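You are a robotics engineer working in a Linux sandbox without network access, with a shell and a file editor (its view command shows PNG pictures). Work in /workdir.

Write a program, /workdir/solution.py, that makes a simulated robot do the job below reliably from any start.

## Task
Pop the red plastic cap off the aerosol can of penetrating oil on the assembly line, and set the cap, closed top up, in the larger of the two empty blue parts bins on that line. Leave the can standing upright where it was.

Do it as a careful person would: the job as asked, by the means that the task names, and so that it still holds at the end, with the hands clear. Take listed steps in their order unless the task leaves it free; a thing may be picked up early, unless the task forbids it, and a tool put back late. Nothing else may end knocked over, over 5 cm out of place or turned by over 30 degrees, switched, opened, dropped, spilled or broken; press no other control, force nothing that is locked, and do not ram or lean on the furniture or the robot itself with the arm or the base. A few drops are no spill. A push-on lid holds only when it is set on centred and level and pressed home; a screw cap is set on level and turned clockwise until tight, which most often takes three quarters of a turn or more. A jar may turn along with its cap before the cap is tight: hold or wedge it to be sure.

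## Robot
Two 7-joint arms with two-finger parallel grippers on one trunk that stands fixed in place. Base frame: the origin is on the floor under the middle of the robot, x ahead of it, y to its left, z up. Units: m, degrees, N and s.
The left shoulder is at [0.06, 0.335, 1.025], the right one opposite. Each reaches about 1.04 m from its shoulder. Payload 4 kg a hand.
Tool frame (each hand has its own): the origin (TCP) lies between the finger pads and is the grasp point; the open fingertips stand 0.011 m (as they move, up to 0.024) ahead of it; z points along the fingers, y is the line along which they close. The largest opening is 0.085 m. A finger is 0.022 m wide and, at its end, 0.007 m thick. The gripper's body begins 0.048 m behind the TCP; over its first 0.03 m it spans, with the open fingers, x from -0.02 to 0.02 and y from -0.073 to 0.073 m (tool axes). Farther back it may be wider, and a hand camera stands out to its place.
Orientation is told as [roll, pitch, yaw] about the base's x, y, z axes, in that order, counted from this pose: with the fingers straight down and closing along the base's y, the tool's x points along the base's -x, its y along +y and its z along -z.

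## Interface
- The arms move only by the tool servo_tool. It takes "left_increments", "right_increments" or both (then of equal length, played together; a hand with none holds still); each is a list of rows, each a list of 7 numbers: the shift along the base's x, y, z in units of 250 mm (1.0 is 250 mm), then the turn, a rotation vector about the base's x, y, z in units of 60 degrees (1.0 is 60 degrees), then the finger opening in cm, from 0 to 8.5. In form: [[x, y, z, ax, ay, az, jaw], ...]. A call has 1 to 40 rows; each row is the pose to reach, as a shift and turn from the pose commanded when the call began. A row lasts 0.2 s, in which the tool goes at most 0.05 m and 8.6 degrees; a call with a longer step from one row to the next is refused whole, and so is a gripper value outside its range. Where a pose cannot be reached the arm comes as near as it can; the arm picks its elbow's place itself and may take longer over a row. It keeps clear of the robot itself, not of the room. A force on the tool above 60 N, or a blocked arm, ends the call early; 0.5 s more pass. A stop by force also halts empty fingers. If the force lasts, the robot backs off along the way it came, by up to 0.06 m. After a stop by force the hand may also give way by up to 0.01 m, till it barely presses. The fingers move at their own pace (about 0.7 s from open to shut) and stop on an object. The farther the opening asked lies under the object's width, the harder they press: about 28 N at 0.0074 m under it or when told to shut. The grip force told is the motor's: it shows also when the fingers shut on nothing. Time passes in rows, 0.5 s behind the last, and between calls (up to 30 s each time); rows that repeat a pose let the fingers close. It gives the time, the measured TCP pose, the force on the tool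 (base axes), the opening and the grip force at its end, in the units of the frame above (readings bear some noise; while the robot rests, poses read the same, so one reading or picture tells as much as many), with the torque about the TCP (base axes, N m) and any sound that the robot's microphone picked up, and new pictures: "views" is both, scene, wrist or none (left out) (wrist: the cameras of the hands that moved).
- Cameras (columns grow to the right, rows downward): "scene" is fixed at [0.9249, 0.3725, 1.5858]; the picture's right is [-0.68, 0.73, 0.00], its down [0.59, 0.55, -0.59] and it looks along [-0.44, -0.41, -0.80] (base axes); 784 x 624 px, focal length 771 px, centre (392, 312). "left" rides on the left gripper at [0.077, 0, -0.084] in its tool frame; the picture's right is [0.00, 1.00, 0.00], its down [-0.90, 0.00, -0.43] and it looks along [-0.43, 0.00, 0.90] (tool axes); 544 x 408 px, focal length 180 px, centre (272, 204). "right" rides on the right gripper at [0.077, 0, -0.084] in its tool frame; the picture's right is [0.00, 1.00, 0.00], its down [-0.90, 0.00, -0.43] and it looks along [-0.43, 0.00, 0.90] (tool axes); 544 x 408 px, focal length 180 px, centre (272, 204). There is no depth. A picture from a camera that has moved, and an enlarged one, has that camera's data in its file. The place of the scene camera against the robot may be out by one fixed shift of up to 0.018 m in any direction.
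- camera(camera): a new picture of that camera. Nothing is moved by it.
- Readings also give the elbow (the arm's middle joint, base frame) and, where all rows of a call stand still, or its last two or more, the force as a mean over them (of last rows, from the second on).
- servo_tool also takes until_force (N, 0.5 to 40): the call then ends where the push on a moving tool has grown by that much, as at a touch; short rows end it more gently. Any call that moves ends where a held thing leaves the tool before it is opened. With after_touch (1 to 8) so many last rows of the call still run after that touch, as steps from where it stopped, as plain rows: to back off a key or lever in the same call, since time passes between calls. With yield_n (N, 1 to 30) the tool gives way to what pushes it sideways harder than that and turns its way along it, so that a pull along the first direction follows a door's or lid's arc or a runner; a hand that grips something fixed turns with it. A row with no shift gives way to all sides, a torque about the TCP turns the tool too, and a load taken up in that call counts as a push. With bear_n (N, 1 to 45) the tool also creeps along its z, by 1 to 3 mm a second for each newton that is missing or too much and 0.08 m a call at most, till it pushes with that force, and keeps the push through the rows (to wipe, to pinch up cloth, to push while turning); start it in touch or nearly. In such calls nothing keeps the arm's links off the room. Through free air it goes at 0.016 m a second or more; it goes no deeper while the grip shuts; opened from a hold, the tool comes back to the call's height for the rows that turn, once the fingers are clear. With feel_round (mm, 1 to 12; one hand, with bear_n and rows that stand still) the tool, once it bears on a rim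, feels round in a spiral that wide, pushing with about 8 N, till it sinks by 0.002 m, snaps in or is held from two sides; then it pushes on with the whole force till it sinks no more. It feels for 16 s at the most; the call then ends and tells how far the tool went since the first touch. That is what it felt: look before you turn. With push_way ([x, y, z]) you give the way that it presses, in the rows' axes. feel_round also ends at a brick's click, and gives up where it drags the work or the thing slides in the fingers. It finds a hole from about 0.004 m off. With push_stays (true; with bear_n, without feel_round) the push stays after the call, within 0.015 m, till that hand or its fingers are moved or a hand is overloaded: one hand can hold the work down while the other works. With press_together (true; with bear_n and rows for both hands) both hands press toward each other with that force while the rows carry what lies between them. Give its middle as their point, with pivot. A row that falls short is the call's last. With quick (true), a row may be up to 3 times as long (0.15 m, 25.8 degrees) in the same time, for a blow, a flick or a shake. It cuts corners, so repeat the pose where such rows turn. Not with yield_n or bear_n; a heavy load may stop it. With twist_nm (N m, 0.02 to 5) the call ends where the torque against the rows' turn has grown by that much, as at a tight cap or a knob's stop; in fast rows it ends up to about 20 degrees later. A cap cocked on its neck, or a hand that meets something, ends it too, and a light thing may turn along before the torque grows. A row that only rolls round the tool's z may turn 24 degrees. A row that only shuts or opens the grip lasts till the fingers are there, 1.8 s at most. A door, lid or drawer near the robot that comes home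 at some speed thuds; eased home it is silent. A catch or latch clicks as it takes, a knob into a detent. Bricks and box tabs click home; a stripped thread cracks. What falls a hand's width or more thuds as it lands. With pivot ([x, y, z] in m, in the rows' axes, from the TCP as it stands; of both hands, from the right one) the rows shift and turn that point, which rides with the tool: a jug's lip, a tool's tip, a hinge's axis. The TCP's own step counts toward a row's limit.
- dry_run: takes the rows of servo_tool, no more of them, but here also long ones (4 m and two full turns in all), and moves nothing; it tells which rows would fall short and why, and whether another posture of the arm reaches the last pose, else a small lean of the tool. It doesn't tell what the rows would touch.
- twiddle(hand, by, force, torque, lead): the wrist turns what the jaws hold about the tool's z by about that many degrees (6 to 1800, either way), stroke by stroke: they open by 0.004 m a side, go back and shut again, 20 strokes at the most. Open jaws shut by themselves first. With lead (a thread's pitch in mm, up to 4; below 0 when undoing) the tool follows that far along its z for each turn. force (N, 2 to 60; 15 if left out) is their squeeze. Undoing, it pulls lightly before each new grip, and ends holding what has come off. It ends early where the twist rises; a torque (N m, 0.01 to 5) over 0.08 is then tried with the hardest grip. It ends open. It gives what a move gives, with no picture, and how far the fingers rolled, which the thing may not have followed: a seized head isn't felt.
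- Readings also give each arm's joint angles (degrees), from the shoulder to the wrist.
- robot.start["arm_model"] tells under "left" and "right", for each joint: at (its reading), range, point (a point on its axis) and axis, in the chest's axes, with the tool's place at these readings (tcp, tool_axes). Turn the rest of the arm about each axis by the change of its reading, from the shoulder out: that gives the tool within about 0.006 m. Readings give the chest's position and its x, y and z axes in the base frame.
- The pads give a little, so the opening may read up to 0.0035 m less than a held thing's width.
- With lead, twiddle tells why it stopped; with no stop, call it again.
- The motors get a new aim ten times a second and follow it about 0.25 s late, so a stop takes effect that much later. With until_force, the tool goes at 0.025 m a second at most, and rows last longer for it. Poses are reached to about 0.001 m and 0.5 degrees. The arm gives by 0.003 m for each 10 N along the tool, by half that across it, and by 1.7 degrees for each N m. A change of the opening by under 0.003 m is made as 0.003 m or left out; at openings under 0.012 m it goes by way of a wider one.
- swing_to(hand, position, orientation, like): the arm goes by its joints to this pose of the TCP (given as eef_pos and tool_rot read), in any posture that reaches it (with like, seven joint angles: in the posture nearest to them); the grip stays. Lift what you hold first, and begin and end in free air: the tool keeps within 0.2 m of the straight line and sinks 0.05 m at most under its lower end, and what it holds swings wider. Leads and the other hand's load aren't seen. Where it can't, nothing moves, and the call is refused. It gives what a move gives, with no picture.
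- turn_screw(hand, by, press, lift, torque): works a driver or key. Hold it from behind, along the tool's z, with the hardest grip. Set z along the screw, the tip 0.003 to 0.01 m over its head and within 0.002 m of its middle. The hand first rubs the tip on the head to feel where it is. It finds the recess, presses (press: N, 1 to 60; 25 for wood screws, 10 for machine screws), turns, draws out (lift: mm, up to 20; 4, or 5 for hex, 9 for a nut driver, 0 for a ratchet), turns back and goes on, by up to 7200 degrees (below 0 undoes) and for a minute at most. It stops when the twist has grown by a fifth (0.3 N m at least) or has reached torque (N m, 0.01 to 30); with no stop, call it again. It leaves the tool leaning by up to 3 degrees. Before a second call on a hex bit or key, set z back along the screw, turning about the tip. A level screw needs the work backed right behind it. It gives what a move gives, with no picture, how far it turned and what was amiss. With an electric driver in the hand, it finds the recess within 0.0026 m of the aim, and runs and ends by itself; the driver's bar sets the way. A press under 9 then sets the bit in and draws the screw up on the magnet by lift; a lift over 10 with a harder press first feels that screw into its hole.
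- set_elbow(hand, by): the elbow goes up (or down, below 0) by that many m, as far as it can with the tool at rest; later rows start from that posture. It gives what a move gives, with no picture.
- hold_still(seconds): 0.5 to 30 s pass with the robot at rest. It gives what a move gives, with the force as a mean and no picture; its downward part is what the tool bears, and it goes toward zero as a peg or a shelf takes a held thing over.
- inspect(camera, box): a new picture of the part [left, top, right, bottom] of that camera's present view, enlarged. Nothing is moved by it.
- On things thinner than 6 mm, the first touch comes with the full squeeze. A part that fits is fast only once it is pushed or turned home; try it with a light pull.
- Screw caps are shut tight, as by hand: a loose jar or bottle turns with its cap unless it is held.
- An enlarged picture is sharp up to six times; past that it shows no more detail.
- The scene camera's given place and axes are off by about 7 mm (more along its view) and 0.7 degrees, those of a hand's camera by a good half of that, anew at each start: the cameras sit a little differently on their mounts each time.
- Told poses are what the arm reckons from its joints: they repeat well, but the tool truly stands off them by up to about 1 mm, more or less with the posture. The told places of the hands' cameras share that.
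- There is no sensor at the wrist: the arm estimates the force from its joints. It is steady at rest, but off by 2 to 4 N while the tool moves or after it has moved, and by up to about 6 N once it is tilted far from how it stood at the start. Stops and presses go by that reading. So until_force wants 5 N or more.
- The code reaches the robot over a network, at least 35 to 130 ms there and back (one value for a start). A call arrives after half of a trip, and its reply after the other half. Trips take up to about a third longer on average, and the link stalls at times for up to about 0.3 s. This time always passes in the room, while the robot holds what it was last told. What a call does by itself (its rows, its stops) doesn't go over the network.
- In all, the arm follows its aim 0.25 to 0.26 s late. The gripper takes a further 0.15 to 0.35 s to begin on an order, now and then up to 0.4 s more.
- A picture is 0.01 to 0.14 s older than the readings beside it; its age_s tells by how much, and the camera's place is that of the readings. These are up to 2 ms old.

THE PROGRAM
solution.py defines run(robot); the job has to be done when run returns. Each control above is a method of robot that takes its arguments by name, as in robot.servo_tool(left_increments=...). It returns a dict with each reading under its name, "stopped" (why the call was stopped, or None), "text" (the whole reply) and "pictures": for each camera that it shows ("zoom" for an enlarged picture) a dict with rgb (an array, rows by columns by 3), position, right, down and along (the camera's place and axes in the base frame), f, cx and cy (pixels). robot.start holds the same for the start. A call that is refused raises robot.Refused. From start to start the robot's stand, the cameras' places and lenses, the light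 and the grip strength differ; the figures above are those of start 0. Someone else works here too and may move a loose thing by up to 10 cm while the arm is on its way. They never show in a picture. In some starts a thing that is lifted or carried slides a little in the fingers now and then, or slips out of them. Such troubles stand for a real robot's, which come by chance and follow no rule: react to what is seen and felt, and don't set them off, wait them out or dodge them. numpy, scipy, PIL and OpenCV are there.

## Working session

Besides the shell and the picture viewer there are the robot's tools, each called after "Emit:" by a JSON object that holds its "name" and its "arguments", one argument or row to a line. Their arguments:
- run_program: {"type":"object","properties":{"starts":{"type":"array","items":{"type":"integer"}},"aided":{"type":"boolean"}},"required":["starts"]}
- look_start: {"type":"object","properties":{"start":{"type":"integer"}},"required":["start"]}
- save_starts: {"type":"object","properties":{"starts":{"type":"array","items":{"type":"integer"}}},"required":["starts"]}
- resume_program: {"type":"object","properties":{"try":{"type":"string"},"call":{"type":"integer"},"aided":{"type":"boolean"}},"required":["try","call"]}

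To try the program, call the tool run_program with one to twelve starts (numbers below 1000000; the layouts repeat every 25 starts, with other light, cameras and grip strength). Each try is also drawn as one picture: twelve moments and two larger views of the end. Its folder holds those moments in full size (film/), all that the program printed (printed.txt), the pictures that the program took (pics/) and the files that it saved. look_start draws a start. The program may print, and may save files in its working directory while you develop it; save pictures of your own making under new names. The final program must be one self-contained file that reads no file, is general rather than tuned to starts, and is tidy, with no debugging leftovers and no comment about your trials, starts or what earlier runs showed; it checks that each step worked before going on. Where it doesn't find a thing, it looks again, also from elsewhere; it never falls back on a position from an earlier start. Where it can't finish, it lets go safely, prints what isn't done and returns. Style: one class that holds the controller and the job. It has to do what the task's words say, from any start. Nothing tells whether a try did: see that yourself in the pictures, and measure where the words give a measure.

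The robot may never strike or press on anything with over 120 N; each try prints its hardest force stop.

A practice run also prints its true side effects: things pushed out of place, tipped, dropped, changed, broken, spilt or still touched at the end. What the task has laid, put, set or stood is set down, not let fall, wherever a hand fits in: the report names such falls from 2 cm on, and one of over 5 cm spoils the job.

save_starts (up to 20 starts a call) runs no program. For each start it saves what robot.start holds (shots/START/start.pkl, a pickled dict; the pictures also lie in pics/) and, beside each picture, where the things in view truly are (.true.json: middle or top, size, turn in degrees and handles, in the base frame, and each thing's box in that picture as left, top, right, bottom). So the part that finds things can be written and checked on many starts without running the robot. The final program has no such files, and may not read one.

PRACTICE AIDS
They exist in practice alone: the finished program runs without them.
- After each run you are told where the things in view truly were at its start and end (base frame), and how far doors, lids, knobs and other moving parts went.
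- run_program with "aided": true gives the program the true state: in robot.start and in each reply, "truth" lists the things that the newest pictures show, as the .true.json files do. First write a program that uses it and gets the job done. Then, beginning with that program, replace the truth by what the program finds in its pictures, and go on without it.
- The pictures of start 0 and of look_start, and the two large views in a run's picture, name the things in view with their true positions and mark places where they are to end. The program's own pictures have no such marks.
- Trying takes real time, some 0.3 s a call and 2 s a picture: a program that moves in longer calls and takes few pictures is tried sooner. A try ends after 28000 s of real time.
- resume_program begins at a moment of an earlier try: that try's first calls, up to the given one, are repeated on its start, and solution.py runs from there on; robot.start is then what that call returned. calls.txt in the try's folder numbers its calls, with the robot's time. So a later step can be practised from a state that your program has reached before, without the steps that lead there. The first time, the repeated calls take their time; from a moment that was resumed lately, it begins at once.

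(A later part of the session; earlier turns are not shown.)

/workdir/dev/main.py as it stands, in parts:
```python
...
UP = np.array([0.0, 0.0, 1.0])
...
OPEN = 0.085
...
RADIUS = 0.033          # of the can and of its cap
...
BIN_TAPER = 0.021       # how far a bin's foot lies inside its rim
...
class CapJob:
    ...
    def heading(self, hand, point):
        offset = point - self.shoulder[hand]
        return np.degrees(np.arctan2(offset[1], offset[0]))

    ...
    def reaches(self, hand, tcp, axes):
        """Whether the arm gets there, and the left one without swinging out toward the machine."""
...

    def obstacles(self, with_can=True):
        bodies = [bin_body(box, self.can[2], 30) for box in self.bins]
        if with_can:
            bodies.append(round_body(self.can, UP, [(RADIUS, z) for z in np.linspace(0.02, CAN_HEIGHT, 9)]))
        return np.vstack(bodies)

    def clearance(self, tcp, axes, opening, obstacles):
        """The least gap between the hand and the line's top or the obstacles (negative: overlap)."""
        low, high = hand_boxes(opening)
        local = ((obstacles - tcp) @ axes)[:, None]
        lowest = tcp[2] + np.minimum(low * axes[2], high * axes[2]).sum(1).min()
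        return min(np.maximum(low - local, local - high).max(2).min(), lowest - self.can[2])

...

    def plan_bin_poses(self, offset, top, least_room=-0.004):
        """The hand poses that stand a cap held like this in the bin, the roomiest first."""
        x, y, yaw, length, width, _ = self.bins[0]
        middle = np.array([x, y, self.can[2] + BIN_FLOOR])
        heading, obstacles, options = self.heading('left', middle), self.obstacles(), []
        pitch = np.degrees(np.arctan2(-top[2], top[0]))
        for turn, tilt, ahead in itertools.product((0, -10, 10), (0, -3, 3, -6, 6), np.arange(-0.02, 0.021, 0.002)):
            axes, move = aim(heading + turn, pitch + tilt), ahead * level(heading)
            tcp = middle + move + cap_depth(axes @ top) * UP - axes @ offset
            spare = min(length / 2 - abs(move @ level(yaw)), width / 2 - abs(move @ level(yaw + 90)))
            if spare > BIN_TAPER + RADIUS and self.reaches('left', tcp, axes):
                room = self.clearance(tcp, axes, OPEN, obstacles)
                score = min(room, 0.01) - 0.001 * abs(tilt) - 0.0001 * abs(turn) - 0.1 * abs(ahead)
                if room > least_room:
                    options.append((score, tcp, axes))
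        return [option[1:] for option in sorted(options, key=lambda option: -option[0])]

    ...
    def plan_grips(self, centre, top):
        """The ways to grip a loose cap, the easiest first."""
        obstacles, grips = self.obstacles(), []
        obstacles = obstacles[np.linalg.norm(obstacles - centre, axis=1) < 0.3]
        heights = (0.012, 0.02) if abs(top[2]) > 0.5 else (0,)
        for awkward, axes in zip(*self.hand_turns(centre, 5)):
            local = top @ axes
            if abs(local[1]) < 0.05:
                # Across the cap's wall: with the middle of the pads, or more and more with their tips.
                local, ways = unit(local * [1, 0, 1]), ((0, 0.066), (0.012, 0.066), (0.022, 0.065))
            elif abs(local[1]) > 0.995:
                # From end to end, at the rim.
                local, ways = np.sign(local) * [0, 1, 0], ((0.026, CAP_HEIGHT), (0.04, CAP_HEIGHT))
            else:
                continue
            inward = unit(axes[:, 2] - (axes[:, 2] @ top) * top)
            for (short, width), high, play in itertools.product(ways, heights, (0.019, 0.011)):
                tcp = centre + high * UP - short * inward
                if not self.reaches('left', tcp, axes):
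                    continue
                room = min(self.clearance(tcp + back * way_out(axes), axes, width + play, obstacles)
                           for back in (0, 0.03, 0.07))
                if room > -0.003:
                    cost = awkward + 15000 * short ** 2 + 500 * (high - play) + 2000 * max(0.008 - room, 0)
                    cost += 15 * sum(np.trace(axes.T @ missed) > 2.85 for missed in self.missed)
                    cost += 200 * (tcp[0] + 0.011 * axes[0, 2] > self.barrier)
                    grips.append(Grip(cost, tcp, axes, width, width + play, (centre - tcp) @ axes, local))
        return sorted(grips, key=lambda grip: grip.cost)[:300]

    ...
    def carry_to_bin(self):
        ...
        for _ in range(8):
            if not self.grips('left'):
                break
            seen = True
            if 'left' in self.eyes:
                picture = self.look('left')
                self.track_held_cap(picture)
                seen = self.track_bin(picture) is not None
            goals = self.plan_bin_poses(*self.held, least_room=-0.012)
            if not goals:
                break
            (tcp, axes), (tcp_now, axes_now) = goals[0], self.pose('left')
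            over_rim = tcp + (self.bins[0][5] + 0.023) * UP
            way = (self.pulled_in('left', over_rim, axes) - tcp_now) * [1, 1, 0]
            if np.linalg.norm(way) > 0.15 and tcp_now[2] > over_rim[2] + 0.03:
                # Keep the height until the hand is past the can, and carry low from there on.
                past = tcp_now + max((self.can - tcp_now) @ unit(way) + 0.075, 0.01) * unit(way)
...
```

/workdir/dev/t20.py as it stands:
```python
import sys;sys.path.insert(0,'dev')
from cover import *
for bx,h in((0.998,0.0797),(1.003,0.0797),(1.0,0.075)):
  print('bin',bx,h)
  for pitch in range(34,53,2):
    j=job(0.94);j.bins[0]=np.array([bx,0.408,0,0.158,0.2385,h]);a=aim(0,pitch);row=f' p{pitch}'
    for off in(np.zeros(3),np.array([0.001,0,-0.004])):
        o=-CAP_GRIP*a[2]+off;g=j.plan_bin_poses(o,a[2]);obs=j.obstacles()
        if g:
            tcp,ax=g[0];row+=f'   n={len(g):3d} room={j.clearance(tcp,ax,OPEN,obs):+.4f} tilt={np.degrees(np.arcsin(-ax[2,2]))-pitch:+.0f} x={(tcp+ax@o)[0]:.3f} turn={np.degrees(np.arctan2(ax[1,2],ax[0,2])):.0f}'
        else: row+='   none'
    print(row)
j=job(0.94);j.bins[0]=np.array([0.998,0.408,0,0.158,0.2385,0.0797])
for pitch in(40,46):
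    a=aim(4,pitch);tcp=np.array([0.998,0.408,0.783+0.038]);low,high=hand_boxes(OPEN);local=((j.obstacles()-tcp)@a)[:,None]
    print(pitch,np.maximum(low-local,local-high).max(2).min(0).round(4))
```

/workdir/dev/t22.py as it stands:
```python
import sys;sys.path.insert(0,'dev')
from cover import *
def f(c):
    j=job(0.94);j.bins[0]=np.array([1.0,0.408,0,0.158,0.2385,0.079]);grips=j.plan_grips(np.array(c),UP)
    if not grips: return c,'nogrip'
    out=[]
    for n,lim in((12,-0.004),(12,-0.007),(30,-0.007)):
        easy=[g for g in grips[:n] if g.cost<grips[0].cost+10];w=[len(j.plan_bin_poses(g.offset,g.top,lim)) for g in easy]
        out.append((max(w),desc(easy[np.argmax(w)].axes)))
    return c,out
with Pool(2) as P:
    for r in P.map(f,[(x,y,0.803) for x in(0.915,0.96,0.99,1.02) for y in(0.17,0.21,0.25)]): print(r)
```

```bash
cd /workdir; python - <<'E'
s=open('dev/main.py').read()
def rep(a,b):
    global s
    assert s.count(a)==1,(s.count(a),a)
    s=s.replace(a,b)
rep('''    def plan_bin_poses(self, offset, top, least_room=-0.004):
        """The hand poses that stand a cap held like this in the bin, the roomiest first."""
''','''    def plan_bin_poses(self, offset, top, least_room=-0.007):
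        """The hand poses that stand a cap held like this in the bin, the roomiest first.

        The hand's boxes are generous and the way down ends at a touch, so some overlap is allowed.
        """
''')
rep('''        heading, obstacles, options = self.heading('left', middle), self.obstacles(), []
''','''        heading, options = self.heading('left', middle), []
        obstacles = self.obstacles(near=middle)
''')
rep('''                room = self.clearance(tcp, axes, OPEN, obstacles)
''','''                room = min(self.clearance(tcp + above * UP, axes, OPEN, obstacles) for above in (0, 0.025))
''')
rep('''    def obstacles(self, with_can=True):
''','''    def obstacles(self, with_can=True, near=None):
        """Points on the bins and the can; with near, only those that a hand at that place might meet."""
''')
rep('''        return np.vstack(bodies)
''','''        points = np.vstack(bodies)
        return points if near is None else points[np.linalg.norm(points - near, axis=1) < 0.3]
''')
rep('''        obstacles, grips = self.obstacles(), []
        obstacles = obstacles[np.linalg.norm(obstacles - centre, axis=1) < 0.3]
''','''        obstacles, grips = self.obstacles(near=centre), []
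''')
open('dev/main.py','w').write(s)
E
sed -i 's/((12,-0.004),(12,-0.007),(30,-0.007))/((12,-0.007),)/' dev/t22.py; python dev/t22.py; sed -i 's/range(34,53,2)/(16,26,32,36,40,46,52)/; s/g=j.plan_bin_poses(o,a\[2\])/g=j.plan_bin_poses(o,a[2],-0.012)/; s/((0.998,0.0797),(1.003,0.0797),(1.0,0.075))/((1.005,0.0805),)/' dev/t20.py; python dev/t20.py | head -8
```

```text
((0.915, 0.17, 0.803), [(19, 'h-27p50r0')])
((0.915, 0.21, 0.803), [(19, 'h-8p50r0')])
((0.915, 0.25, 0.803), [(16, 'h19p40r0')])
((0.96, 0.17, 0.803), [(64, 'h-42p45r0')])
((0.96, 0.21, 0.803), [(20, 'h8p40r0')])
((0.96, 0.25, 0.803), [(14, 'h35p40r0')])
((0.99, 0.17, 0.803), [(20, 'h-34p40r0')])
((0.99, 0.21, 0.803), [(16, 'h1p40r0')])
((0.99, 0.25, 0.803), [(2, 'h27p15r0')])
((1.02, 0.17, 0.803), [(8, 'h-25p35r0')])
((1.02, 0.21, 0.803), [(8, 'h1p35r0')])
((1.02, 0.25, 0.803), [(2, 'h27p15r0')])
bin 1.005 0.0805
 p16   n= 24 room=-0.0086 tilt=+3 x=1.011 turn=5   n= 24 room=-0.0107 tilt=+3 x=1.009 turn=5
 p26   n= 34 room=-0.0098 tilt=+0 x=1.013 turn=5   n= 47 room=-0.0093 tilt=+0 x=1.009 turn=5
 p32   n= 34 room=-0.0116 tilt=-0 x=1.011 turn=5   n= 29 room=-0.0099 tilt=-0 x=1.009 turn=5
 p36   n= 49 room=-0.0032 tilt=+6 x=1.005 turn=5   n= 38 room=-0.0113 tilt=+0 x=1.007 turn=5
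 p40   n= 68 room=-0.0037 tilt=+3 x=1.005 turn=5   n= 38 room=-0.0060 tilt=+3 x=1.003 turn=5
 p46   n= 61 room=-0.0045 tilt=+0 x=1.001 turn=5   n= 39 room=-0.0069 tilt=+0 x=0.999 turn=5
 p52   n= 18 room=-0.0019 tilt=-6 x=1.003 turn=5   n= 11 room=-0.0043 tilt=-6 x=1.001 turn=5
```

```bash
cd /workdir; python - <<'E'
s=open('dev/main.py').read()
def rep(a,b):
    global s
    assert s.count(a)==1,(s.count(a),a)
    s=s.replace(a,b)
rep('''    def plan_bin_poses(self, offset, top, least_room=-0.007):
        """The hand poses that stand a cap held like this in the bin, the roomiest first.

        The hand's boxes are generous and the way down ends at a touch, so some overlap is allowed.
        """
''','''    def plan_bin_poses(self, offset, top, allowance=0.01):
        """The hand poses that stand a cap held like this in the bin, the roomiest first.

        The hand's boxes are generous and the way down ends at a touch, so it is enough if the hand
        is clear of the bin when it is higher by the allowance.
        """
''')
i=s.index("            if spare > BIN_TAPER + RADIUS and self.reaches('left', tcp, axes):");j=s.index("        return [option[1:] for option in sorted(options")
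s=s[:i]+'''            if (spare > BIN_TAPER + RADIUS and self.reaches('left', tcp, axes)
                    and self.clearance(tcp + allowance * UP, axes, OPEN, obstacles) > 0):
                room = min(self.clearance(tcp, axes, OPEN, obstacles), 0.01)
                options.append((room - 0.001 * abs(tilt) - 0.0001 * abs(turn) - 0.1 * abs(ahead), tcp, axes))
'''+s[j:]
rep("least_room=-0.012","allowance=0.016")
open('dev/main.py','w').write(s)
E
sed -i 's/((12,-0.007),)/((12,0.01),)/' dev/t22.py; python dev/t22.py; sed -i 's/-0.012)/0.016)/' dev/t20.py; python dev/t20.py | head -8; grep -n "def plan_bin_poses" -A22 dev/main.py; awk 'length>120' dev/main.py
```

```text
((0.915, 0.17, 0.803), [(17, 'h-27p50r0')])
((0.915, 0.21, 0.803), [(17, 'h-8p50r0')])
((0.915, 0.25, 0.803), [(15, 'h19p40r0')])
((0.96, 0.17, 0.803), [(58, 'h-42p45r0')])
((0.96, 0.21, 0.803), [(17, 'h8p40r0')])
((0.96, 0.25, 0.803), [(12, 'h35p40r0')])
((0.99, 0.17, 0.803), [(17, 'h-34p40r0')])
((0.99, 0.21, 0.803), [(15, 'h1p40r0')])
((0.99, 0.25, 0.803), [(0, 'h27p15r0')])
((1.02, 0.17, 0.803), [(7, 'h-25p35r0')])
((1.02, 0.21, 0.803), [(7, 'h1p35r0')])
((1.02, 0.25, 0.803), [(0, 'h27p15r0')])
bin 1.005 0.0805
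 p16   none   none
 p26   none   none
 p32   n= 12 room=-0.0069 tilt=+6 x=1.007 turn=5   n=  6 room=-0.0090 tilt=+6 x=1.005 turn=5
 p36   n= 34 room=-0.0032 tilt=+6 x=1.005 turn=5   n= 20 room=-0.0057 tilt=+6 x=1.003 turn=5
 p40   n= 48 room=-0.0037 tilt=+3 x=1.005 turn=5   n= 24 room=-0.0060 tilt=+3 x=1.003 turn=5
 p46   n= 46 room=-0.0045 tilt=+0 x=1.001 turn=5   n= 27 room=-0.0069 tilt=+0 x=0.999 turn=5
 p52   n= 12 room=-0.0019 tilt=-6 x=1.003 turn=5   n=  8 room=-0.0043 tilt=-6 x=1.001 turn=5
652:    def plan_bin_poses(self, offset, top, allowance=0.01):
653-        """The hand poses that stand a cap held like this in the bin, the roomiest first.
654-
655-        The hand's boxes are generous and the way down ends at a touch, so it is enough if the hand
656-        is clear of the bin when it is higher by the allowance.
657-        """
658-        x, y, yaw, length, width, _ = self.bins[0]
659-        middle = np.array([x, y, self.can[2] + BIN_FLOOR])
660-        heading, options = self.heading('left', middle), []
661-        obstacles = self.obstacles(near=middle)
662-        pitch = np.degrees(np.arctan2(-top[2], top[0]))
663-        for turn, tilt, ahead in itertools.product((0, -10, 10), (0, -3, 3, -6, 6), np.arange(-0.02, 0.021, 0.002)):
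664-            axes, move = aim(heading + turn, pitch + tilt), ahead * level(heading)
665-            tcp = middle + move + cap_depth(axes @ top) * UP - axes @ offset
666-            spare = min(length / 2 - abs(move @ level(yaw)), width / 2 - abs(move @ level(yaw + 90)))
667-            if (spare > BIN_TAPER + RADIUS and self.reaches('left', tcp, axes)
668-                    and self.clearance(tcp + allowance * UP, axes, OPEN, obstacles) > 0):
669-                room = min(self.clearance(tcp, axes, OPEN, obstacles), 0.01)
670-                options.append((room - 0.001 * abs(tilt) - 0.0001 * abs(turn) - 0.1 * abs(ahead), tcp, axes))
671-        return [option[1:] for option in sorted(options, key=lambda option: -option[0])]
672-
673-    def work_spot(self):
674-        """The roomiest place on the line between the can and the bins."""
```

```bash
cd /workdir && diff dev/main_v5.py dev/main.py; wc -l dev/main.py; ls runs | tail -5
```

```text
414c414,415
<     def obstacles(self, with_can=True):
---
>     def obstacles(self, with_can=True, near=None):
>         """Points on the bins and the can; with near, only those that a hand at that place might meet."""
418c419,420
<         return np.vstack(bodies)
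---
>         points = np.vstack(bodies)
>         return points if near is None else points[np.linalg.norm(points - near, axis=1) < 0.3]
650,651c652,657
<     def plan_bin_poses(self, offset, top, least_room=-0.004):
<         """The hand poses that stand a cap held like this in the bin, the roomiest first."""
---
>     def plan_bin_poses(self, offset, top, allowance=0.01):
>         """The hand poses that stand a cap held like this in the bin, the roomiest first.
> 
>         The hand's boxes are generous and the way down ends at a touch, so it is enough if the hand
>         is clear of the bin when it is higher by the allowance.
>         """
654c660,661
<         heading, obstacles, options = self.heading('left', middle), self.obstacles(), []
---
>         heading, options = self.heading('left', middle), []
>         obstacles = self.obstacles(near=middle)
660,664c667,670
<             if spare > BIN_TAPER + RADIUS and self.reaches('left', tcp, axes):
<                 room = self.clearance(tcp, axes, OPEN, obstacles)
<                 score = min(room, 0.01) - 0.001 * abs(tilt) - 0.0001 * abs(turn) - 0.1 * abs(ahead)
<                 if room > least_room:
<                     options.append((score, tcp, axes))
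---
>             if (spare > BIN_TAPER + RADIUS and self.reaches('left', tcp, axes)
>                     and self.clearance(tcp + allowance * UP, axes, OPEN, obstacles) > 0):
>                 room = min(self.clearance(tcp, axes, OPEN, obstacles), 0.01)
>                 options.append((room - 0.001 * abs(tilt) - 0.0001 * abs(turn) - 0.1 * abs(ahead), tcp, axes))
687,688c693
<         obstacles, grips = self.obstacles(), []
<         obstacles = obstacles[np.linalg.norm(obstacles - centre, axis=1) < 0.3]
---
>         obstacles, grips = self.obstacles(near=centre), []
872c877
<             goals = self.plan_bin_poses(*self.held, least_room=-0.012)
---
>             goals = self.plan_bin_poses(*self.held, allowance=0.016)
1014 dev/main.py
048_start298
048_start299
048_start300
048_start301
048_start302
```

```bash
cd /workdir && sed -n 1,520p dev/main.py
```

```text
"""Pop the red cap off the oil can and set it, closed top up, in the larger empty blue bin.

The right hand holds the can down on the line.  The left hand pulls and rocks the cap off and
sets it in the bin.  The cap is then looked at, and picked up again if it is not as it should be.

Lengths are in metres and angles in degrees.  A hand's pose is (tcp, axes), with the tool's
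x, y and z as the columns of axes.  A cap's pose is (centre, top), where top points from its open
end to its closed one.  A bin is [x, y, yaw, length, width, height].
"""
import itertools
from collections import namedtuple

import cv2
import numpy as np
from scipy.ndimage import map_coordinates
from scipy.optimize import least_squares
from scipy.spatial.transform import Rotation, Slerp

HANDS = ('left', 'right')
UP = np.array([0.0, 0.0, 1.0])
TOOL_DOWN = np.diag([-1.0, 1.0, -1.0])
OPEN = 0.085
ELBOW_UP = [10, 15, 0, 100, 0, 20, 0]

RADIUS = 0.033          # of the can and of its cap
CAP_HEIGHT = 0.046
CAP_PROFILE = ((0.0322, -0.023), (0.0323, 0.0173), (0.0302, 0.023))     # radius, height
CAP_SEAT = 0.153        # from the can's foot to the middle of the seated cap
CAN_HEIGHT = 0.162      # to the top of the nozzle
CAP_GRIP = 0.015        # the TCP's height over the middle of a standing cap
CROSSING = 0.25         # the TCP's height over the line where it passes over the can
CAN_PRESS = 0.008       # how far the right hand is told below the can's place, to press it on the line
BIN_LIP = 0.01
BIN_TAPER = 0.021       # how far a bin's foot lies inside its rim
BIN_FLOOR = 0.003

# Places in front of the robot to look from: TCP and heading of each hand.
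LOOKOUTS = (
    {'left': ((0.64, 0.28, 1.08), 0), 'right': ((0.64, -0.20, 1.08), 15)},
    {'left': ((0.68, 0.14, 1.18), -20), 'right': ((0.64, -0.26, 1.18), -15)},
    {'left': ((0.68, 0.36, 1.18), 20), 'right': ((0.66, -0.08, 1.18), 25)},
)

# A grip on the cap: the hand's pose, the width gripped, the opening before, the cap's pose in the tool frame.
Grip = namedtuple('Grip', 'cost tcp axes width opening offset top')


# ---------------------------------------------------------------- shapes

def unit(vector):
    return vector / np.linalg.norm(vector)


def level(heading):
    return np.array([np.cos(np.radians(heading)), np.sin(np.radians(heading)), 0.0])


def aim(heading, pitch, roll=0.0):
    """Tool axes for fingers that point to a heading and dip by pitch; camera on top at roll 0."""
    angles = np.stack([heading, pitch - 90, 180 - roll], -1)
    return Rotation.from_euler('ZYZ', angles, degrees=True).as_matrix() @ TOOL_DOWN


def way_out(axes):
    """The direction, back and upward, in which open fingers leave what stands between them."""
    return unit(axes[2, 0] * axes[:, 0] - axes[:, 2])


def round_body(centre, axis, profile):
    """Points on the circles (radius, height) of a body of revolution."""
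    across = unit(np.cross(axis, [0.3, 0.5, 0.81]))
    angle = np.linspace(0, 2 * np.pi, 40, endpoint=False)[:, None]
    ring = np.cos(angle) * across + np.sin(angle) * np.cross(axis, across)
    return np.vstack([centre + radius * ring + height * axis for radius, height in profile])


def cap_depth(top):
    """How far the lowest point of the cap lies under its centre."""
    return RADIUS * np.hypot(top[0], top[1]) + CAP_HEIGHT / 2 * abs(top[2])


def bin_body(box, table, per_side=2):
    """Points on the rim and the walls of a bin."""
    x, y, yaw, length, width, height = box
    run, side = np.linspace(-1, 1, per_side), np.ones(per_side)
    rings = [(0, height), (0, height - BIN_LIP)]
    rings += zip(np.linspace(BIN_LIP, BIN_TAPER, 4), np.linspace(height, 0, 4))
    points = []
    for inset, z in rings:
        a, b = length / 2 - inset, width / 2 - inset
        u = np.r_[run * (a - 0.005), run * (a - 0.005), side * a, -side * a]
        v = np.r_[side * b, -side * b, run * (b - 0.005), run * (b - 0.005)]
        points.append([x, y, table + z] + np.outer(u, level(yaw)) + np.outer(v, level(yaw + 90)))
    return np.vstack(points)


def hand_boxes(opening):
    """Lower and upper corners of boxes that cover the hand, in the tool frame."""
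    half, tip = opening / 2, 0.024 - 0.013 * (opening / OPEN) ** 2
    boxes = [((-0.020, -half - 0.031, -0.092), (0.020, half + 0.031, -0.037)),      # knuckles
             ((-0.038, -0.042, -0.130), (0.038, 0.042, -0.092)),                    # body
             ((-0.047, -0.047, -0.340), (0.047, 0.047, -0.130)),                    # wrist
             ((-0.054, -0.021, -0.122), (0.000, 0.021, -0.082)),                    # box under it
             ((0.000, -0.018, -0.115), (0.094, 0.018, -0.076)),                     # camera
             ((0.000, -0.048, -0.170), (0.082, 0.048, -0.130))]                     # module on top
    for x, thick, back, front in ((0.011, 0.008, tip - 0.038, tip), (0.014, 0.02, -0.037, tip - 0.02)):
        boxes += [((-x, half, back), (x, half + thick, front)),
                  ((-x, -half - thick, back), (x, -half, front))]
    return np.array(boxes).transpose(1, 0, 2)


# ---------------------------------------------------------------- pictures

def project(picture, points):
    offset = points - picture['position']
    scale = picture['f'] / np.maximum(offset @ picture['along'], 0.01)
    return np.stack([picture['cx'] + scale * (offset @ picture['right']),
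                     picture['cy'] + scale * (offset @ picture['down'])], -1)


def sight(picture, pixel):
    """The line of sight through a pixel, scaled to a depth of one."""
    return picture['along'] + (picture['right'] * (pixel[0] - picture['cx'])
                               + picture['down'] * (pixel[1] - picture['cy'])) / picture['f']


def at_height(picture, pixel, z):
    line = sight(picture, pixel)
    return picture['position'] + line * (z - picture['position'][2]) / min(line[2], -1e-3)


def sample(image, pixels):
    return map_coordinates(image, [pixels[..., 1] - 0.5, pixels[..., 0] - 0.5], order=1, mode='nearest')


def convex(pixels):
    return pixels[cv2.convexHull(pixels.astype(np.float32), returnPoints=False).ravel()]


def outside(hull, pixels):
    """How far each pixel lies outside a convex polygon (negative: inside)."""
    sides = np.roll(hull, -1, 0) - hull
    normals = sides[:, ::-1] * [1, -1] / np.maximum(np.linalg.norm(sides, axis=1), 1e-9)[:, None]
    return (pixels @ normals.T - (hull * normals).sum(1)).max(1)


def patches(picture, colour, ignore=None):
    """The red or blue patches of a picture, each with the part of its outline that is its own.

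    Outline that borders on the dark gripper, on the picture's edge or on the body whose points
    are given as ignore is left out, since the thing may go on behind these.
    """
    rgb = cv2.resize(cv2.GaussianBlur(picture['rgb'].astype(np.float32), (0, 0), 0.6), None, fx=2, fy=2)
    r, g, b = rgb.transpose(2, 0, 1)
    red = (r - np.maximum(g, b) > 0.22 * r + 8) & (g - b < 0.25 * (r - g) + 6)
    hidden = (rgb.max(2) < 100) & (np.ptp(rgb, axis=2) < 22) & ~red
    hidden[:max(int(2 * picture['cy']), 0)] = False     # the fingers stay below the camera's axis
    if colour == 'red':
        # Nought for grey and for the bins' blue, both of which the glossy cap mirrors.
        strength = r - 1.8 * g + 0.8 * b
        mask = (strength > 0.08 * rgb.max(2) + 14) & (cv2.dilate(red.astype(np.uint8), np.ones((61, 61))) > 0)
    else:
        strength = b - r
        mask = (strength > 0.2 * b + 10) & (g > r + 0.2 * strength) & (b > g)
        hidden |= red
    mask = (mask & (strength > 0.45 * cv2.dilate(strength, np.ones((7, 7))))).astype(np.uint8)
    hidden = hidden.astype(np.uint8)
    hidden[:2] = hidden[-2:] = hidden[:, :2] = hidden[:, -2:] = 1
    if ignore is not None:
        cover = (2 * convex(project(picture, ignore))).astype(np.int32)
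        cv2.fillConvexPoly(mask, cover, 0)
        cv2.fillConvexPoly(hidden, cover, 1)
    hidden = cv2.dilate(hidden, np.ones((9, 9)))
    mask = cv2.morphologyEx(mask, cv2.MORPH_OPEN, cv2.getStructuringElement(cv2.MORPH_ELLIPSE, (7, 7)))
    found = []
    for contour in cv2.findContours(mask, cv2.RETR_EXTERNAL, cv2.CHAIN_APPROX_NONE)[0]:
        area, contour = cv2.contourArea(contour) / 4, contour[:, 0]
        if area < 100:
            continue
        pixels = (contour + 0.5) / 2
        own = (outside(convex(pixels), pixels) > -1.2) & (hidden[contour[:, 1], contour[:, 0]] == 0)
        if own.sum() >= 30:
            inside = cv2.fillPoly(np.zeros_like(mask), [contour], 1)
            found.append({'picture': picture, 'area': area, 'middle': pixels.mean(0), 'whole': own.mean(),
                          'filled': mask[inside > 0].mean(), 'outline': pixels[own][::max(1, own.sum() // 80)]})
    return sorted(found, key=lambda patch: -patch['area'])


def coverage(patch, body):
    """The patch's area as a share of what the body with these points would cover."""
    return patch['area'] / cv2.contourArea(convex(project(patch['picture'], body)).astype(np.float32))


def fit(patch, shape, guess, spread, inner=1.0):
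    """The parameters with which shape's outline best matches the patch, and the misfit left.

    The misfit is the mean distance between the outlines as a share of the patch's size.  Where
    the patch falls short of the shape, the distance counts inner times.
    """
    guess, spread = np.array(guess, float), np.array(spread, float)

    def gaps(parameters):
        gap = outside(convex(project(patch['picture'], shape(parameters))), patch['outline']) + 0.2
        return np.maximum(gap, inner * gap)

    best = guess
    for tolerance in (5.0, 0.7):
        best = least_squares(lambda p: np.r_[gaps(p), (p - guess) / spread], best,
                             x_scale=spread, loss='soft_l1', f_scale=tolerance, max_nfev=25).x
    return best, np.abs(gaps(best)).mean() / np.sqrt(patch['area'])


def locate_cap(patch, top=UP):
    """The centre of a cap with a known axis that would make this patch, and the misfit."""
    picture = patch['picture']
    line = sight(picture, patch['middle'])
    depth = picture['f'] * np.sqrt(3.4 * RADIUS ** 2 * np.linalg.norm(line) / patch['area'])
    return fit(patch, lambda centre: round_body(centre, top, CAP_PROFILE),
               picture['position'] + depth * line, [0.1] * 3)


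def resting_cap(patch, floor):
    """The misfit and pose of the cap, standing or lying on a floor, that best makes this patch.

    Of a lying cap the rounded edge tells the closed end.  A standing one is taken to be upright.
    """
    guess = np.r_[at_height(patch['picture'], patch['middle'], floor + 0.03)[:2], 0]
    fits = []
    for heading in (None, *range(0, 360, 45)):
        def pose(p, heading=heading):
            top = UP if heading is None else level(heading + p[2])
            return np.r_[p[:2], floor + cap_depth(top)], top
        best, misfit = fit(patch, lambda p: round_body(*pose(p), CAP_PROFILE), guess, [0.1, 0.1, 40], inner=0.3)
        fits.append((misfit, *pose(best)))
    return min(fits, key=lambda item: item[0])


def open_upward(picture, centre):
    """Whether a standing cap shows a dark hollow inside a bright rim."""
    r, g, _ = picture['rgb'].astype(float).transpose(2, 0, 1)
    rings = [round_body(centre, UP, [(radius, CAP_HEIGHT / 2)]) for radius in np.arange(0, 0.033, 0.0004)]
    seen = sample(np.where(r > 1.3 * g, r, 0), project(picture, np.array(rings)))
    return np.median(seen[:-15]) < 0.82 * np.median(seen[-15:].max(0))


def mount_error(pictures, tcp, axes):
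    """How far a hand camera sits from its told place (tool frame), from the edges of the open pads."""
    brightness = np.mean([np.log(picture['rgb'].mean(2) + 20) for picture in pictures], 0)
    brightness = cv2.GaussianBlur(brightness, (0, 0), 0.6)
    # Edges of one pad in mm: from, to, and a step to the brighter side.
    edges = np.array([[(-10, 42.5, -20), (-10, 42.5, 7.6), (0, -0.8, 0)],
                      [(-8, 42.5, 9.6), (9, 42.5, 9.6), (0, -0.8, 0)],
                      [(12, 43.5, -26), (12, 43.5, 5.6), (0, 0.7, 0)],
                      [(12, 44.5, -28), (12, 48.5, -28), (0, 0, 0.6)]]) / 1000
    edges = np.vstack([edges, edges * [1, -1, 1]])
    along = np.linspace(edges[:, 0], edges[:, 1], 6)
    probes = tcp + np.array([along + edges[:, 2], along - edges[:, 2]]).reshape(2, -1, 3) @ axes.T
    best = np.zeros(3)
    for span, count in ((0.02, 33), (0.004, 17), (0.0006, 7)):
        shifts = best + list(itertools.product(np.linspace(-span, span, count), repeat=3))
        seen = sample(brightness, project(pictures[-1], probes - (shifts @ axes.T)[:, None, None]))
        contrast = np.tanh((seen[:, 0] - seen[:, 1]) / 0.5).mean(1)
        best = shifts[contrast.argmax()]
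    return best if contrast.max() > 0.4 else np.zeros(3)


class CapJob:
    """The controller of both arms, and the job."""

    def __init__(self, robot):
        self.robot = robot
        self.now = dict(robot.start)
        self.jaw = dict.fromkeys(HANDS, OPEN)
        self.mount = {hand: np.zeros(3) for hand in HANDS}
        self.pad_pictures = {hand: [] for hand in HANDS}
        self.gain = {}
        # The hands whose cameras are not blinded by too much or too little light.
        self.eyes = [hand for hand in HANDS if 25 < np.median(robot.start['pictures'][hand]['rgb']) < 190] or HANDS
        self.shoulder = {}
        for hand in HANDS:
            model = robot.start['arm_model'][hand]
            joints = np.array(model['point'])
            self.shoulder[hand] = np.r_[joints[0, :2], joints[1, 2]] + robot.start['chest position']
        self.upper_arm, self.forearm = np.linalg.norm(np.diff(joints[1::2], axis=0), axis=1)
        self.arm_span = self.upper_arm + self.forearm - 0.005
        self.hand_length = np.linalg.norm(model['tcp'] - joints[5])
        self.can = None         # the middle of the can's foot; its z is the height of the line
        self.bins = []          # the larger one first
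        self.overview = []      # the blue patches seen from the lookouts
        self.held = None        # the cap's pose in the left tool frame, while it is off the can
        self.drawn = 0.0        # how far the can has been slid toward the robot
        self.label = 0.0        # how much of the can's foot looked red before it was gripped
        self.missed = []        # tool axes of the grips on the loose cap that failed
        self.barrier = np.inf   # the x at which the left fingertips have met something
        self.todo = {'cap': 'the cap is still on the can'}

    # ------------------------------------------------------------ moving

    def pose(self, hand):
        turn = Rotation.from_euler('xyz', self.now[hand + '_tool_rot'], degrees=True)
        return np.array(self.now[hand + '_eef_pos']), turn.as_matrix() @ TOOL_DOWN

    def play(self, paths, **options):
        """Play rows of (shift, rotation vector), counted from the commanded pose."""
        rows = {hand + '_increments': [np.r_[shift / 0.25, turn / 60, self.jaw[hand] * 100].tolist()
                                       for shift, turn in path] for hand, path in paths.items()}
        reply = self.robot.servo_tool(**rows, **options)
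        self.now.update(reply)
        return reply

    def move(self, goals, step=0.03, **options):
        """Go straight to the given poses, by at most step a row."""
        ways = {}
        for hand, (tcp, axes) in goals.items():
            tcp_now, axes_now = self.pose(hand)
            ways[hand] = tcp - tcp_now, Rotation.from_matrix(axes @ axes_now.T).as_rotvec(degrees=True)
        count = max(max(np.linalg.norm(shift) / step, np.linalg.norm(turn) / 7) for shift, turn in ways.values())
        shares = np.linspace(0, 1, min(int(count) + 1, 40) + 1)[1:]
        return self.play({hand: [(shift * share, turn * share) for share in shares]
                          for hand, (shift, turn) in ways.items()}, **options)

    def go(self, goals, step=0.03):
        """Move through free air, as near to the given poses as the arms reach."""
        reply = self.move({hand: (self.pulled_in(hand, *goal), goal[1]) for hand, goal in goals.items()}, step)
        if reply['stopped'] and 'left the tool' not in reply['stopped']:
            raise RuntimeError('a move was stopped: ' + reply['stopped'])

    def feel_to(self, tcp, axes):
        """Move the left hand slowly, stopping at a touch; returns how far short of tcp it ends."""
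        for _ in range(3):
            before = self.pose('left')[0]
            reply = self.move({'left': (tcp, axes)}, 0.005, until_force=7)
            if 'force' not in str(reply['stopped']) or np.linalg.norm(self.pose('left')[0] - before) < 0.003:
                break
        return np.linalg.norm(self.pose('left')[0] - tcp)

    def shift(self, hand, by, rows=3):
        return self.play({hand: [(by * (row + 1) / rows, np.zeros(3)) for row in range(rows)]})

    def swing(self, hand, tcp, axes):
        orientation = Rotation.from_matrix(axes @ TOOL_DOWN).as_euler('xyz', degrees=True)
        self.now.update(self.robot.swing_to(hand=hand, position=tcp.tolist(),
                                            orientation=orientation.tolist(), like=ELBOW_UP))

    def set_jaw(self, hand, opening):
        self.jaw[hand] = opening
        self.play({hand: [(np.zeros(3), np.zeros(3))] * 4})

    def grips(self, hand, width=None):
        """Whether the shut fingers hold something (of this width)."""
        opening = self.now[hand + '_gripper_width']
        return self.jaw[hand] == 0 and opening > 0.03 and (width is None or abs(opening - width) < 0.006)

    def lower(self, tcp, axes):
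        """Take the held cap down to tcp, and a little past it, until it bears; returns the height left."""
        if self.pose('left')[0][2] < tcp[2] + 0.02 or self.feel_to(tcp + 0.012 * UP, axes) < 0.008:
            for _ in range(3):
                before = self.pose('left')[0][2]
                if self.grips('left'):
                    self.move({'left': (tcp - 0.012 * UP, axes)}, 0.003, until_force=5)
                if not tcp[2] + 0.003 < self.pose('left')[0][2] < before - 0.0015:
                    break
        return self.pose('left')[0][2] - tcp[2]

    def to_lookout(self, lookout, hands=HANDS):
        self.go({hand: (np.array(lookout[hand][0]), aim(lookout[hand][1], 45)) for hand in hands})

    def rise(self, z):
        """Take the left hand straight up to z, unless it is that high."""
        tcp, axes = self.pose('left')
        if tcp[2] < z - 0.005:
            self.go({'left': (np.r_[tcp[:2], z], axes)}, 0.02)

    def cross_to(self, tcp, axes):
        """Take the left hand up, and across to the place above a pose; a held cap is kept low."""
        stops = [self.pose('left'), (tcp, axes)]
        if min(turn[2, 0] for _, turn in stops) < 0.1:
            # A wrist that is rolled far turns by way of its middle position.
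            stops.insert(1, ((stops[0][0] + tcp) / 2, aim(self.heading('left', tcp), 45)))
        z = max(self.can[2] + (self.carrying_height(stops) if self.grips('left') else CROSSING), tcp[2])
        self.rise(z)
        for place, turn in stops[1:]:
            self.go({'left': (np.r_[place[:2], z], turn)}, 0.025)

    # ------------------------------------------------------------ reach and room

    def heading(self, hand, point):
        offset = point - self.shoulder[hand]
        return np.degrees(np.arctan2(offset[1], offset[0]))

    def wrist(self, hand, tcp, axes):
        """The wrist's place, counted from the shoulder."""
        return tcp - self.hand_length * axes[:, 2] - self.shoulder[hand]

    def reaches(self, hand, tcp, axes):
        """Whether the arm gets there, and the left one without swinging out toward the machine."""
        wrist = self.wrist(hand, tcp, axes)
        span = np.linalg.norm(wrist)
        if span > self.arm_span or hand == 'right':
            return span <= self.arm_span
        # The arm keeps its elbow up, in the plane of the shoulder, the wrist and the fingers.
        along = (self.upper_arm ** 2 - self.forearm ** 2 + span ** 2) / (2 * span)
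        bend = axes[:, 2] - (axes[:, 2] @ wrist) * wrist / span ** 2
        outward = unit(np.r_[-bend[:2], abs(bend[2]) + 0.1])
        elbow = along * wrist / span + np.sqrt(self.upper_arm ** 2 - along ** 2) * outward
        return max(wrist[1], elbow[1]) < 0.18

    def pulled_in(self, hand, tcp, axes):
        """The TCP, drawn level toward the shoulder if it lies out of reach."""
        wrist = self.wrist(hand, tcp, axes)
        excess = np.hypot(*wrist[:2]) - np.sqrt(max(self.arm_span ** 2 - wrist[2] ** 2, 0))
        return tcp - max(excess, 0) * unit(wrist * [1, 1, 0])

    def obstacles(self, with_can=True, near=None):
        """Points on the bins and the can; with near, only those that a hand at that place might meet."""
        bodies = [bin_body(box, self.can[2], 30) for box in self.bins]
        if with_can:
            bodies.append(round_body(self.can, UP, [(RADIUS, z) for z in np.linspace(0.02, CAN_HEIGHT, 9)]))
        points = np.vstack(bodies)
        return points if near is None else points[np.linalg.norm(points - near, axis=1) < 0.3]

    def clearance(self, tcp, axes, opening, obstacles):
        """The least gap between the hand and the line's top or the obstacles (negative: overlap)."""
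        low, high = hand_boxes(opening)
        local = ((obstacles - tcp) @ axes)[:, None]
        lowest = tcp[2] + np.minimum(low * axes[2], high * axes[2]).sum(1).min()
        return min(np.maximum(low - local, local - high).max(2).min(), lowest - self.can[2])

    def carrying_height(self, stops):
        """The least height over the line at which the hand and its cap pass freely through these poses."""
        obstacles, way = self.obstacles(), []
        for leg in zip(stops, stops[1:]):
            places, turns = zip(*leg)
            turning = Slerp([0, 14], Rotation.from_matrix(turns))
            way += zip(np.linspace(*places, 15), turning(range(15)).as_matrix())
        for height in np.arange(0.09, CROSSING, 0.01):
            way = [(np.r_[tcp[:2], self.can[2] + height], axes) for tcp, axes in way]
            if all(np.linalg.norm(obstacles - tcp - axes @ self.held[0], axis=1).min() > CAP_HEIGHT
                   and self.clearance(tcp, axes, 2 * RADIUS, obstacles) > 0.015 for tcp, axes in way):
                return height
        return CROSSING

    # ------------------------------------------------------------ seeing

    def corrected(self, hand, picture):
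        """The picture with its camera's true place, and balanced so that the first view is mid grey."""
        picture = {key: np.asarray(picture[key])
                   for key in ('rgb', 'position', 'right', 'down', 'along', 'f', 'cx', 'cy')}
        picture['position'] = picture['position'] + self.pose(hand)[1] @ self.mount[hand]
        gain = self.gain.setdefault(hand, 125 / np.median(picture['rgb'], (0, 1)))
        picture['rgb'] = np.minimum(picture['rgb'] * gain, 255 * gain.min()).astype(np.float32)
        return picture

    def eye(self, hand):
        return hand if hand in self.eyes else self.eyes[0]

    def look(self, hand):
        """A picture from a hand's camera (the other's, if it is blinded); the first ones tell how it sits."""
        hand = self.eye(hand)
        picture = self.corrected(hand, self.robot.camera(camera=hand)['pictures'][hand])
        if len(self.pad_pictures[hand]) < 3 and self.now[hand + '_gripper_width'] > OPEN - 0.0005:
            self.pad_pictures[hand].append(picture)
            tcp, axes = self.pose(hand)
            error = mount_error(self.pad_pictures[hand], tcp, axes)
            self.mount[hand] += error
            picture['position'] = picture['position'] + axes @ error
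        return picture

    def seated_cap(self, hands):
        """The centre of the cap on the can as these cameras see it, or None."""
        seen = []
        for hand in (hand for hand in hands if hand in self.eyes):
            for patch in patches(self.look(hand), 'red')[:6]:
                centre, misfit = locate_cap(patch)
                if self.can is None:
                    expected = np.linalg.norm(centre - self.shoulder['left']) < 1.15 and 0.7 < centre[2] < 1.25
                else:
                    offset = centre - self.can - CAP_SEAT * UP
                    expected = np.linalg.norm(offset) < 0.25 and abs(offset[2]) < 0.025
                if expected and misfit < 0.02 and patch['whole'] > 0.4:
                    seen.append((patch['area'] * patch['whole'], centre))
                    break
        if not seen or np.ptp([centre for _, centre in seen], axis=0).max() > 0.03:
            return None
        return np.average([centre for _, centre in seen], 0, [weight for weight, _ in seen])

    def track_can(self, hands):
        """Update the can's place; returns how far it is from where it was thought, or None."""
        centre = self.seated_cap(hands)
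        if centre is None:
            return None
        foot = centre - CAP_SEAT * UP
        moved = 0.0 if self.can is None else np.linalg.norm((foot - self.can)[:2])
        self.can = foot
        return moved

    def find_bins(self):
        """Measure the empty blue bins that stand on the line near the can."""
        table, fits, self.bins = self.can[2], [], []
        for patch in self.overview:
            middle = at_height(patch['picture'], patch['middle'], table + 0.04)
            if np.linalg.norm(middle - self.can) > 0.8 or patch['filled'] < 0.9 or patch['whole'] < 0.5:
                continue
            box, misfit = fit(patch, lambda box: bin_body(box, table),
                              [*middle[:2], 0, 0.15, 0.2, 0.07], [0.1, 0.1, 60, 0.1, 0.1, 0.01])
            if misfit < 0.02 and 0.08 < min(box[3:5]) and max(box[3:5]) < 0.45 and 0.03 < box[5] < 0.14:
                fits.append((misfit / patch['area'] / patch['whole'], box))
        for _, box in sorted(fits, key=lambda item: item[0]):
            if all(np.linalg.norm(box[:2] - known[:2]) > 0.11 for known in self.bins):
                self.bins.append(box)
        self.bins.sort(key=lambda box: -box[3] * box[4])

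    def track_bin(self, picture):
        """Update the larger bin's place; returns how far it has moved, or None if it is not seen."""
        box, table = self.bins[0], self.can[2]
        for patch in patches(picture, 'blue')[:3]:
            middle = at_height(picture, patch['middle'], table + 0.04)[:2]
            distances = [np.linalg.norm(middle - known[:2]) for known in self.bins]
            if np.argmin(distances) or distances[0] > 0.25:
                continue
```

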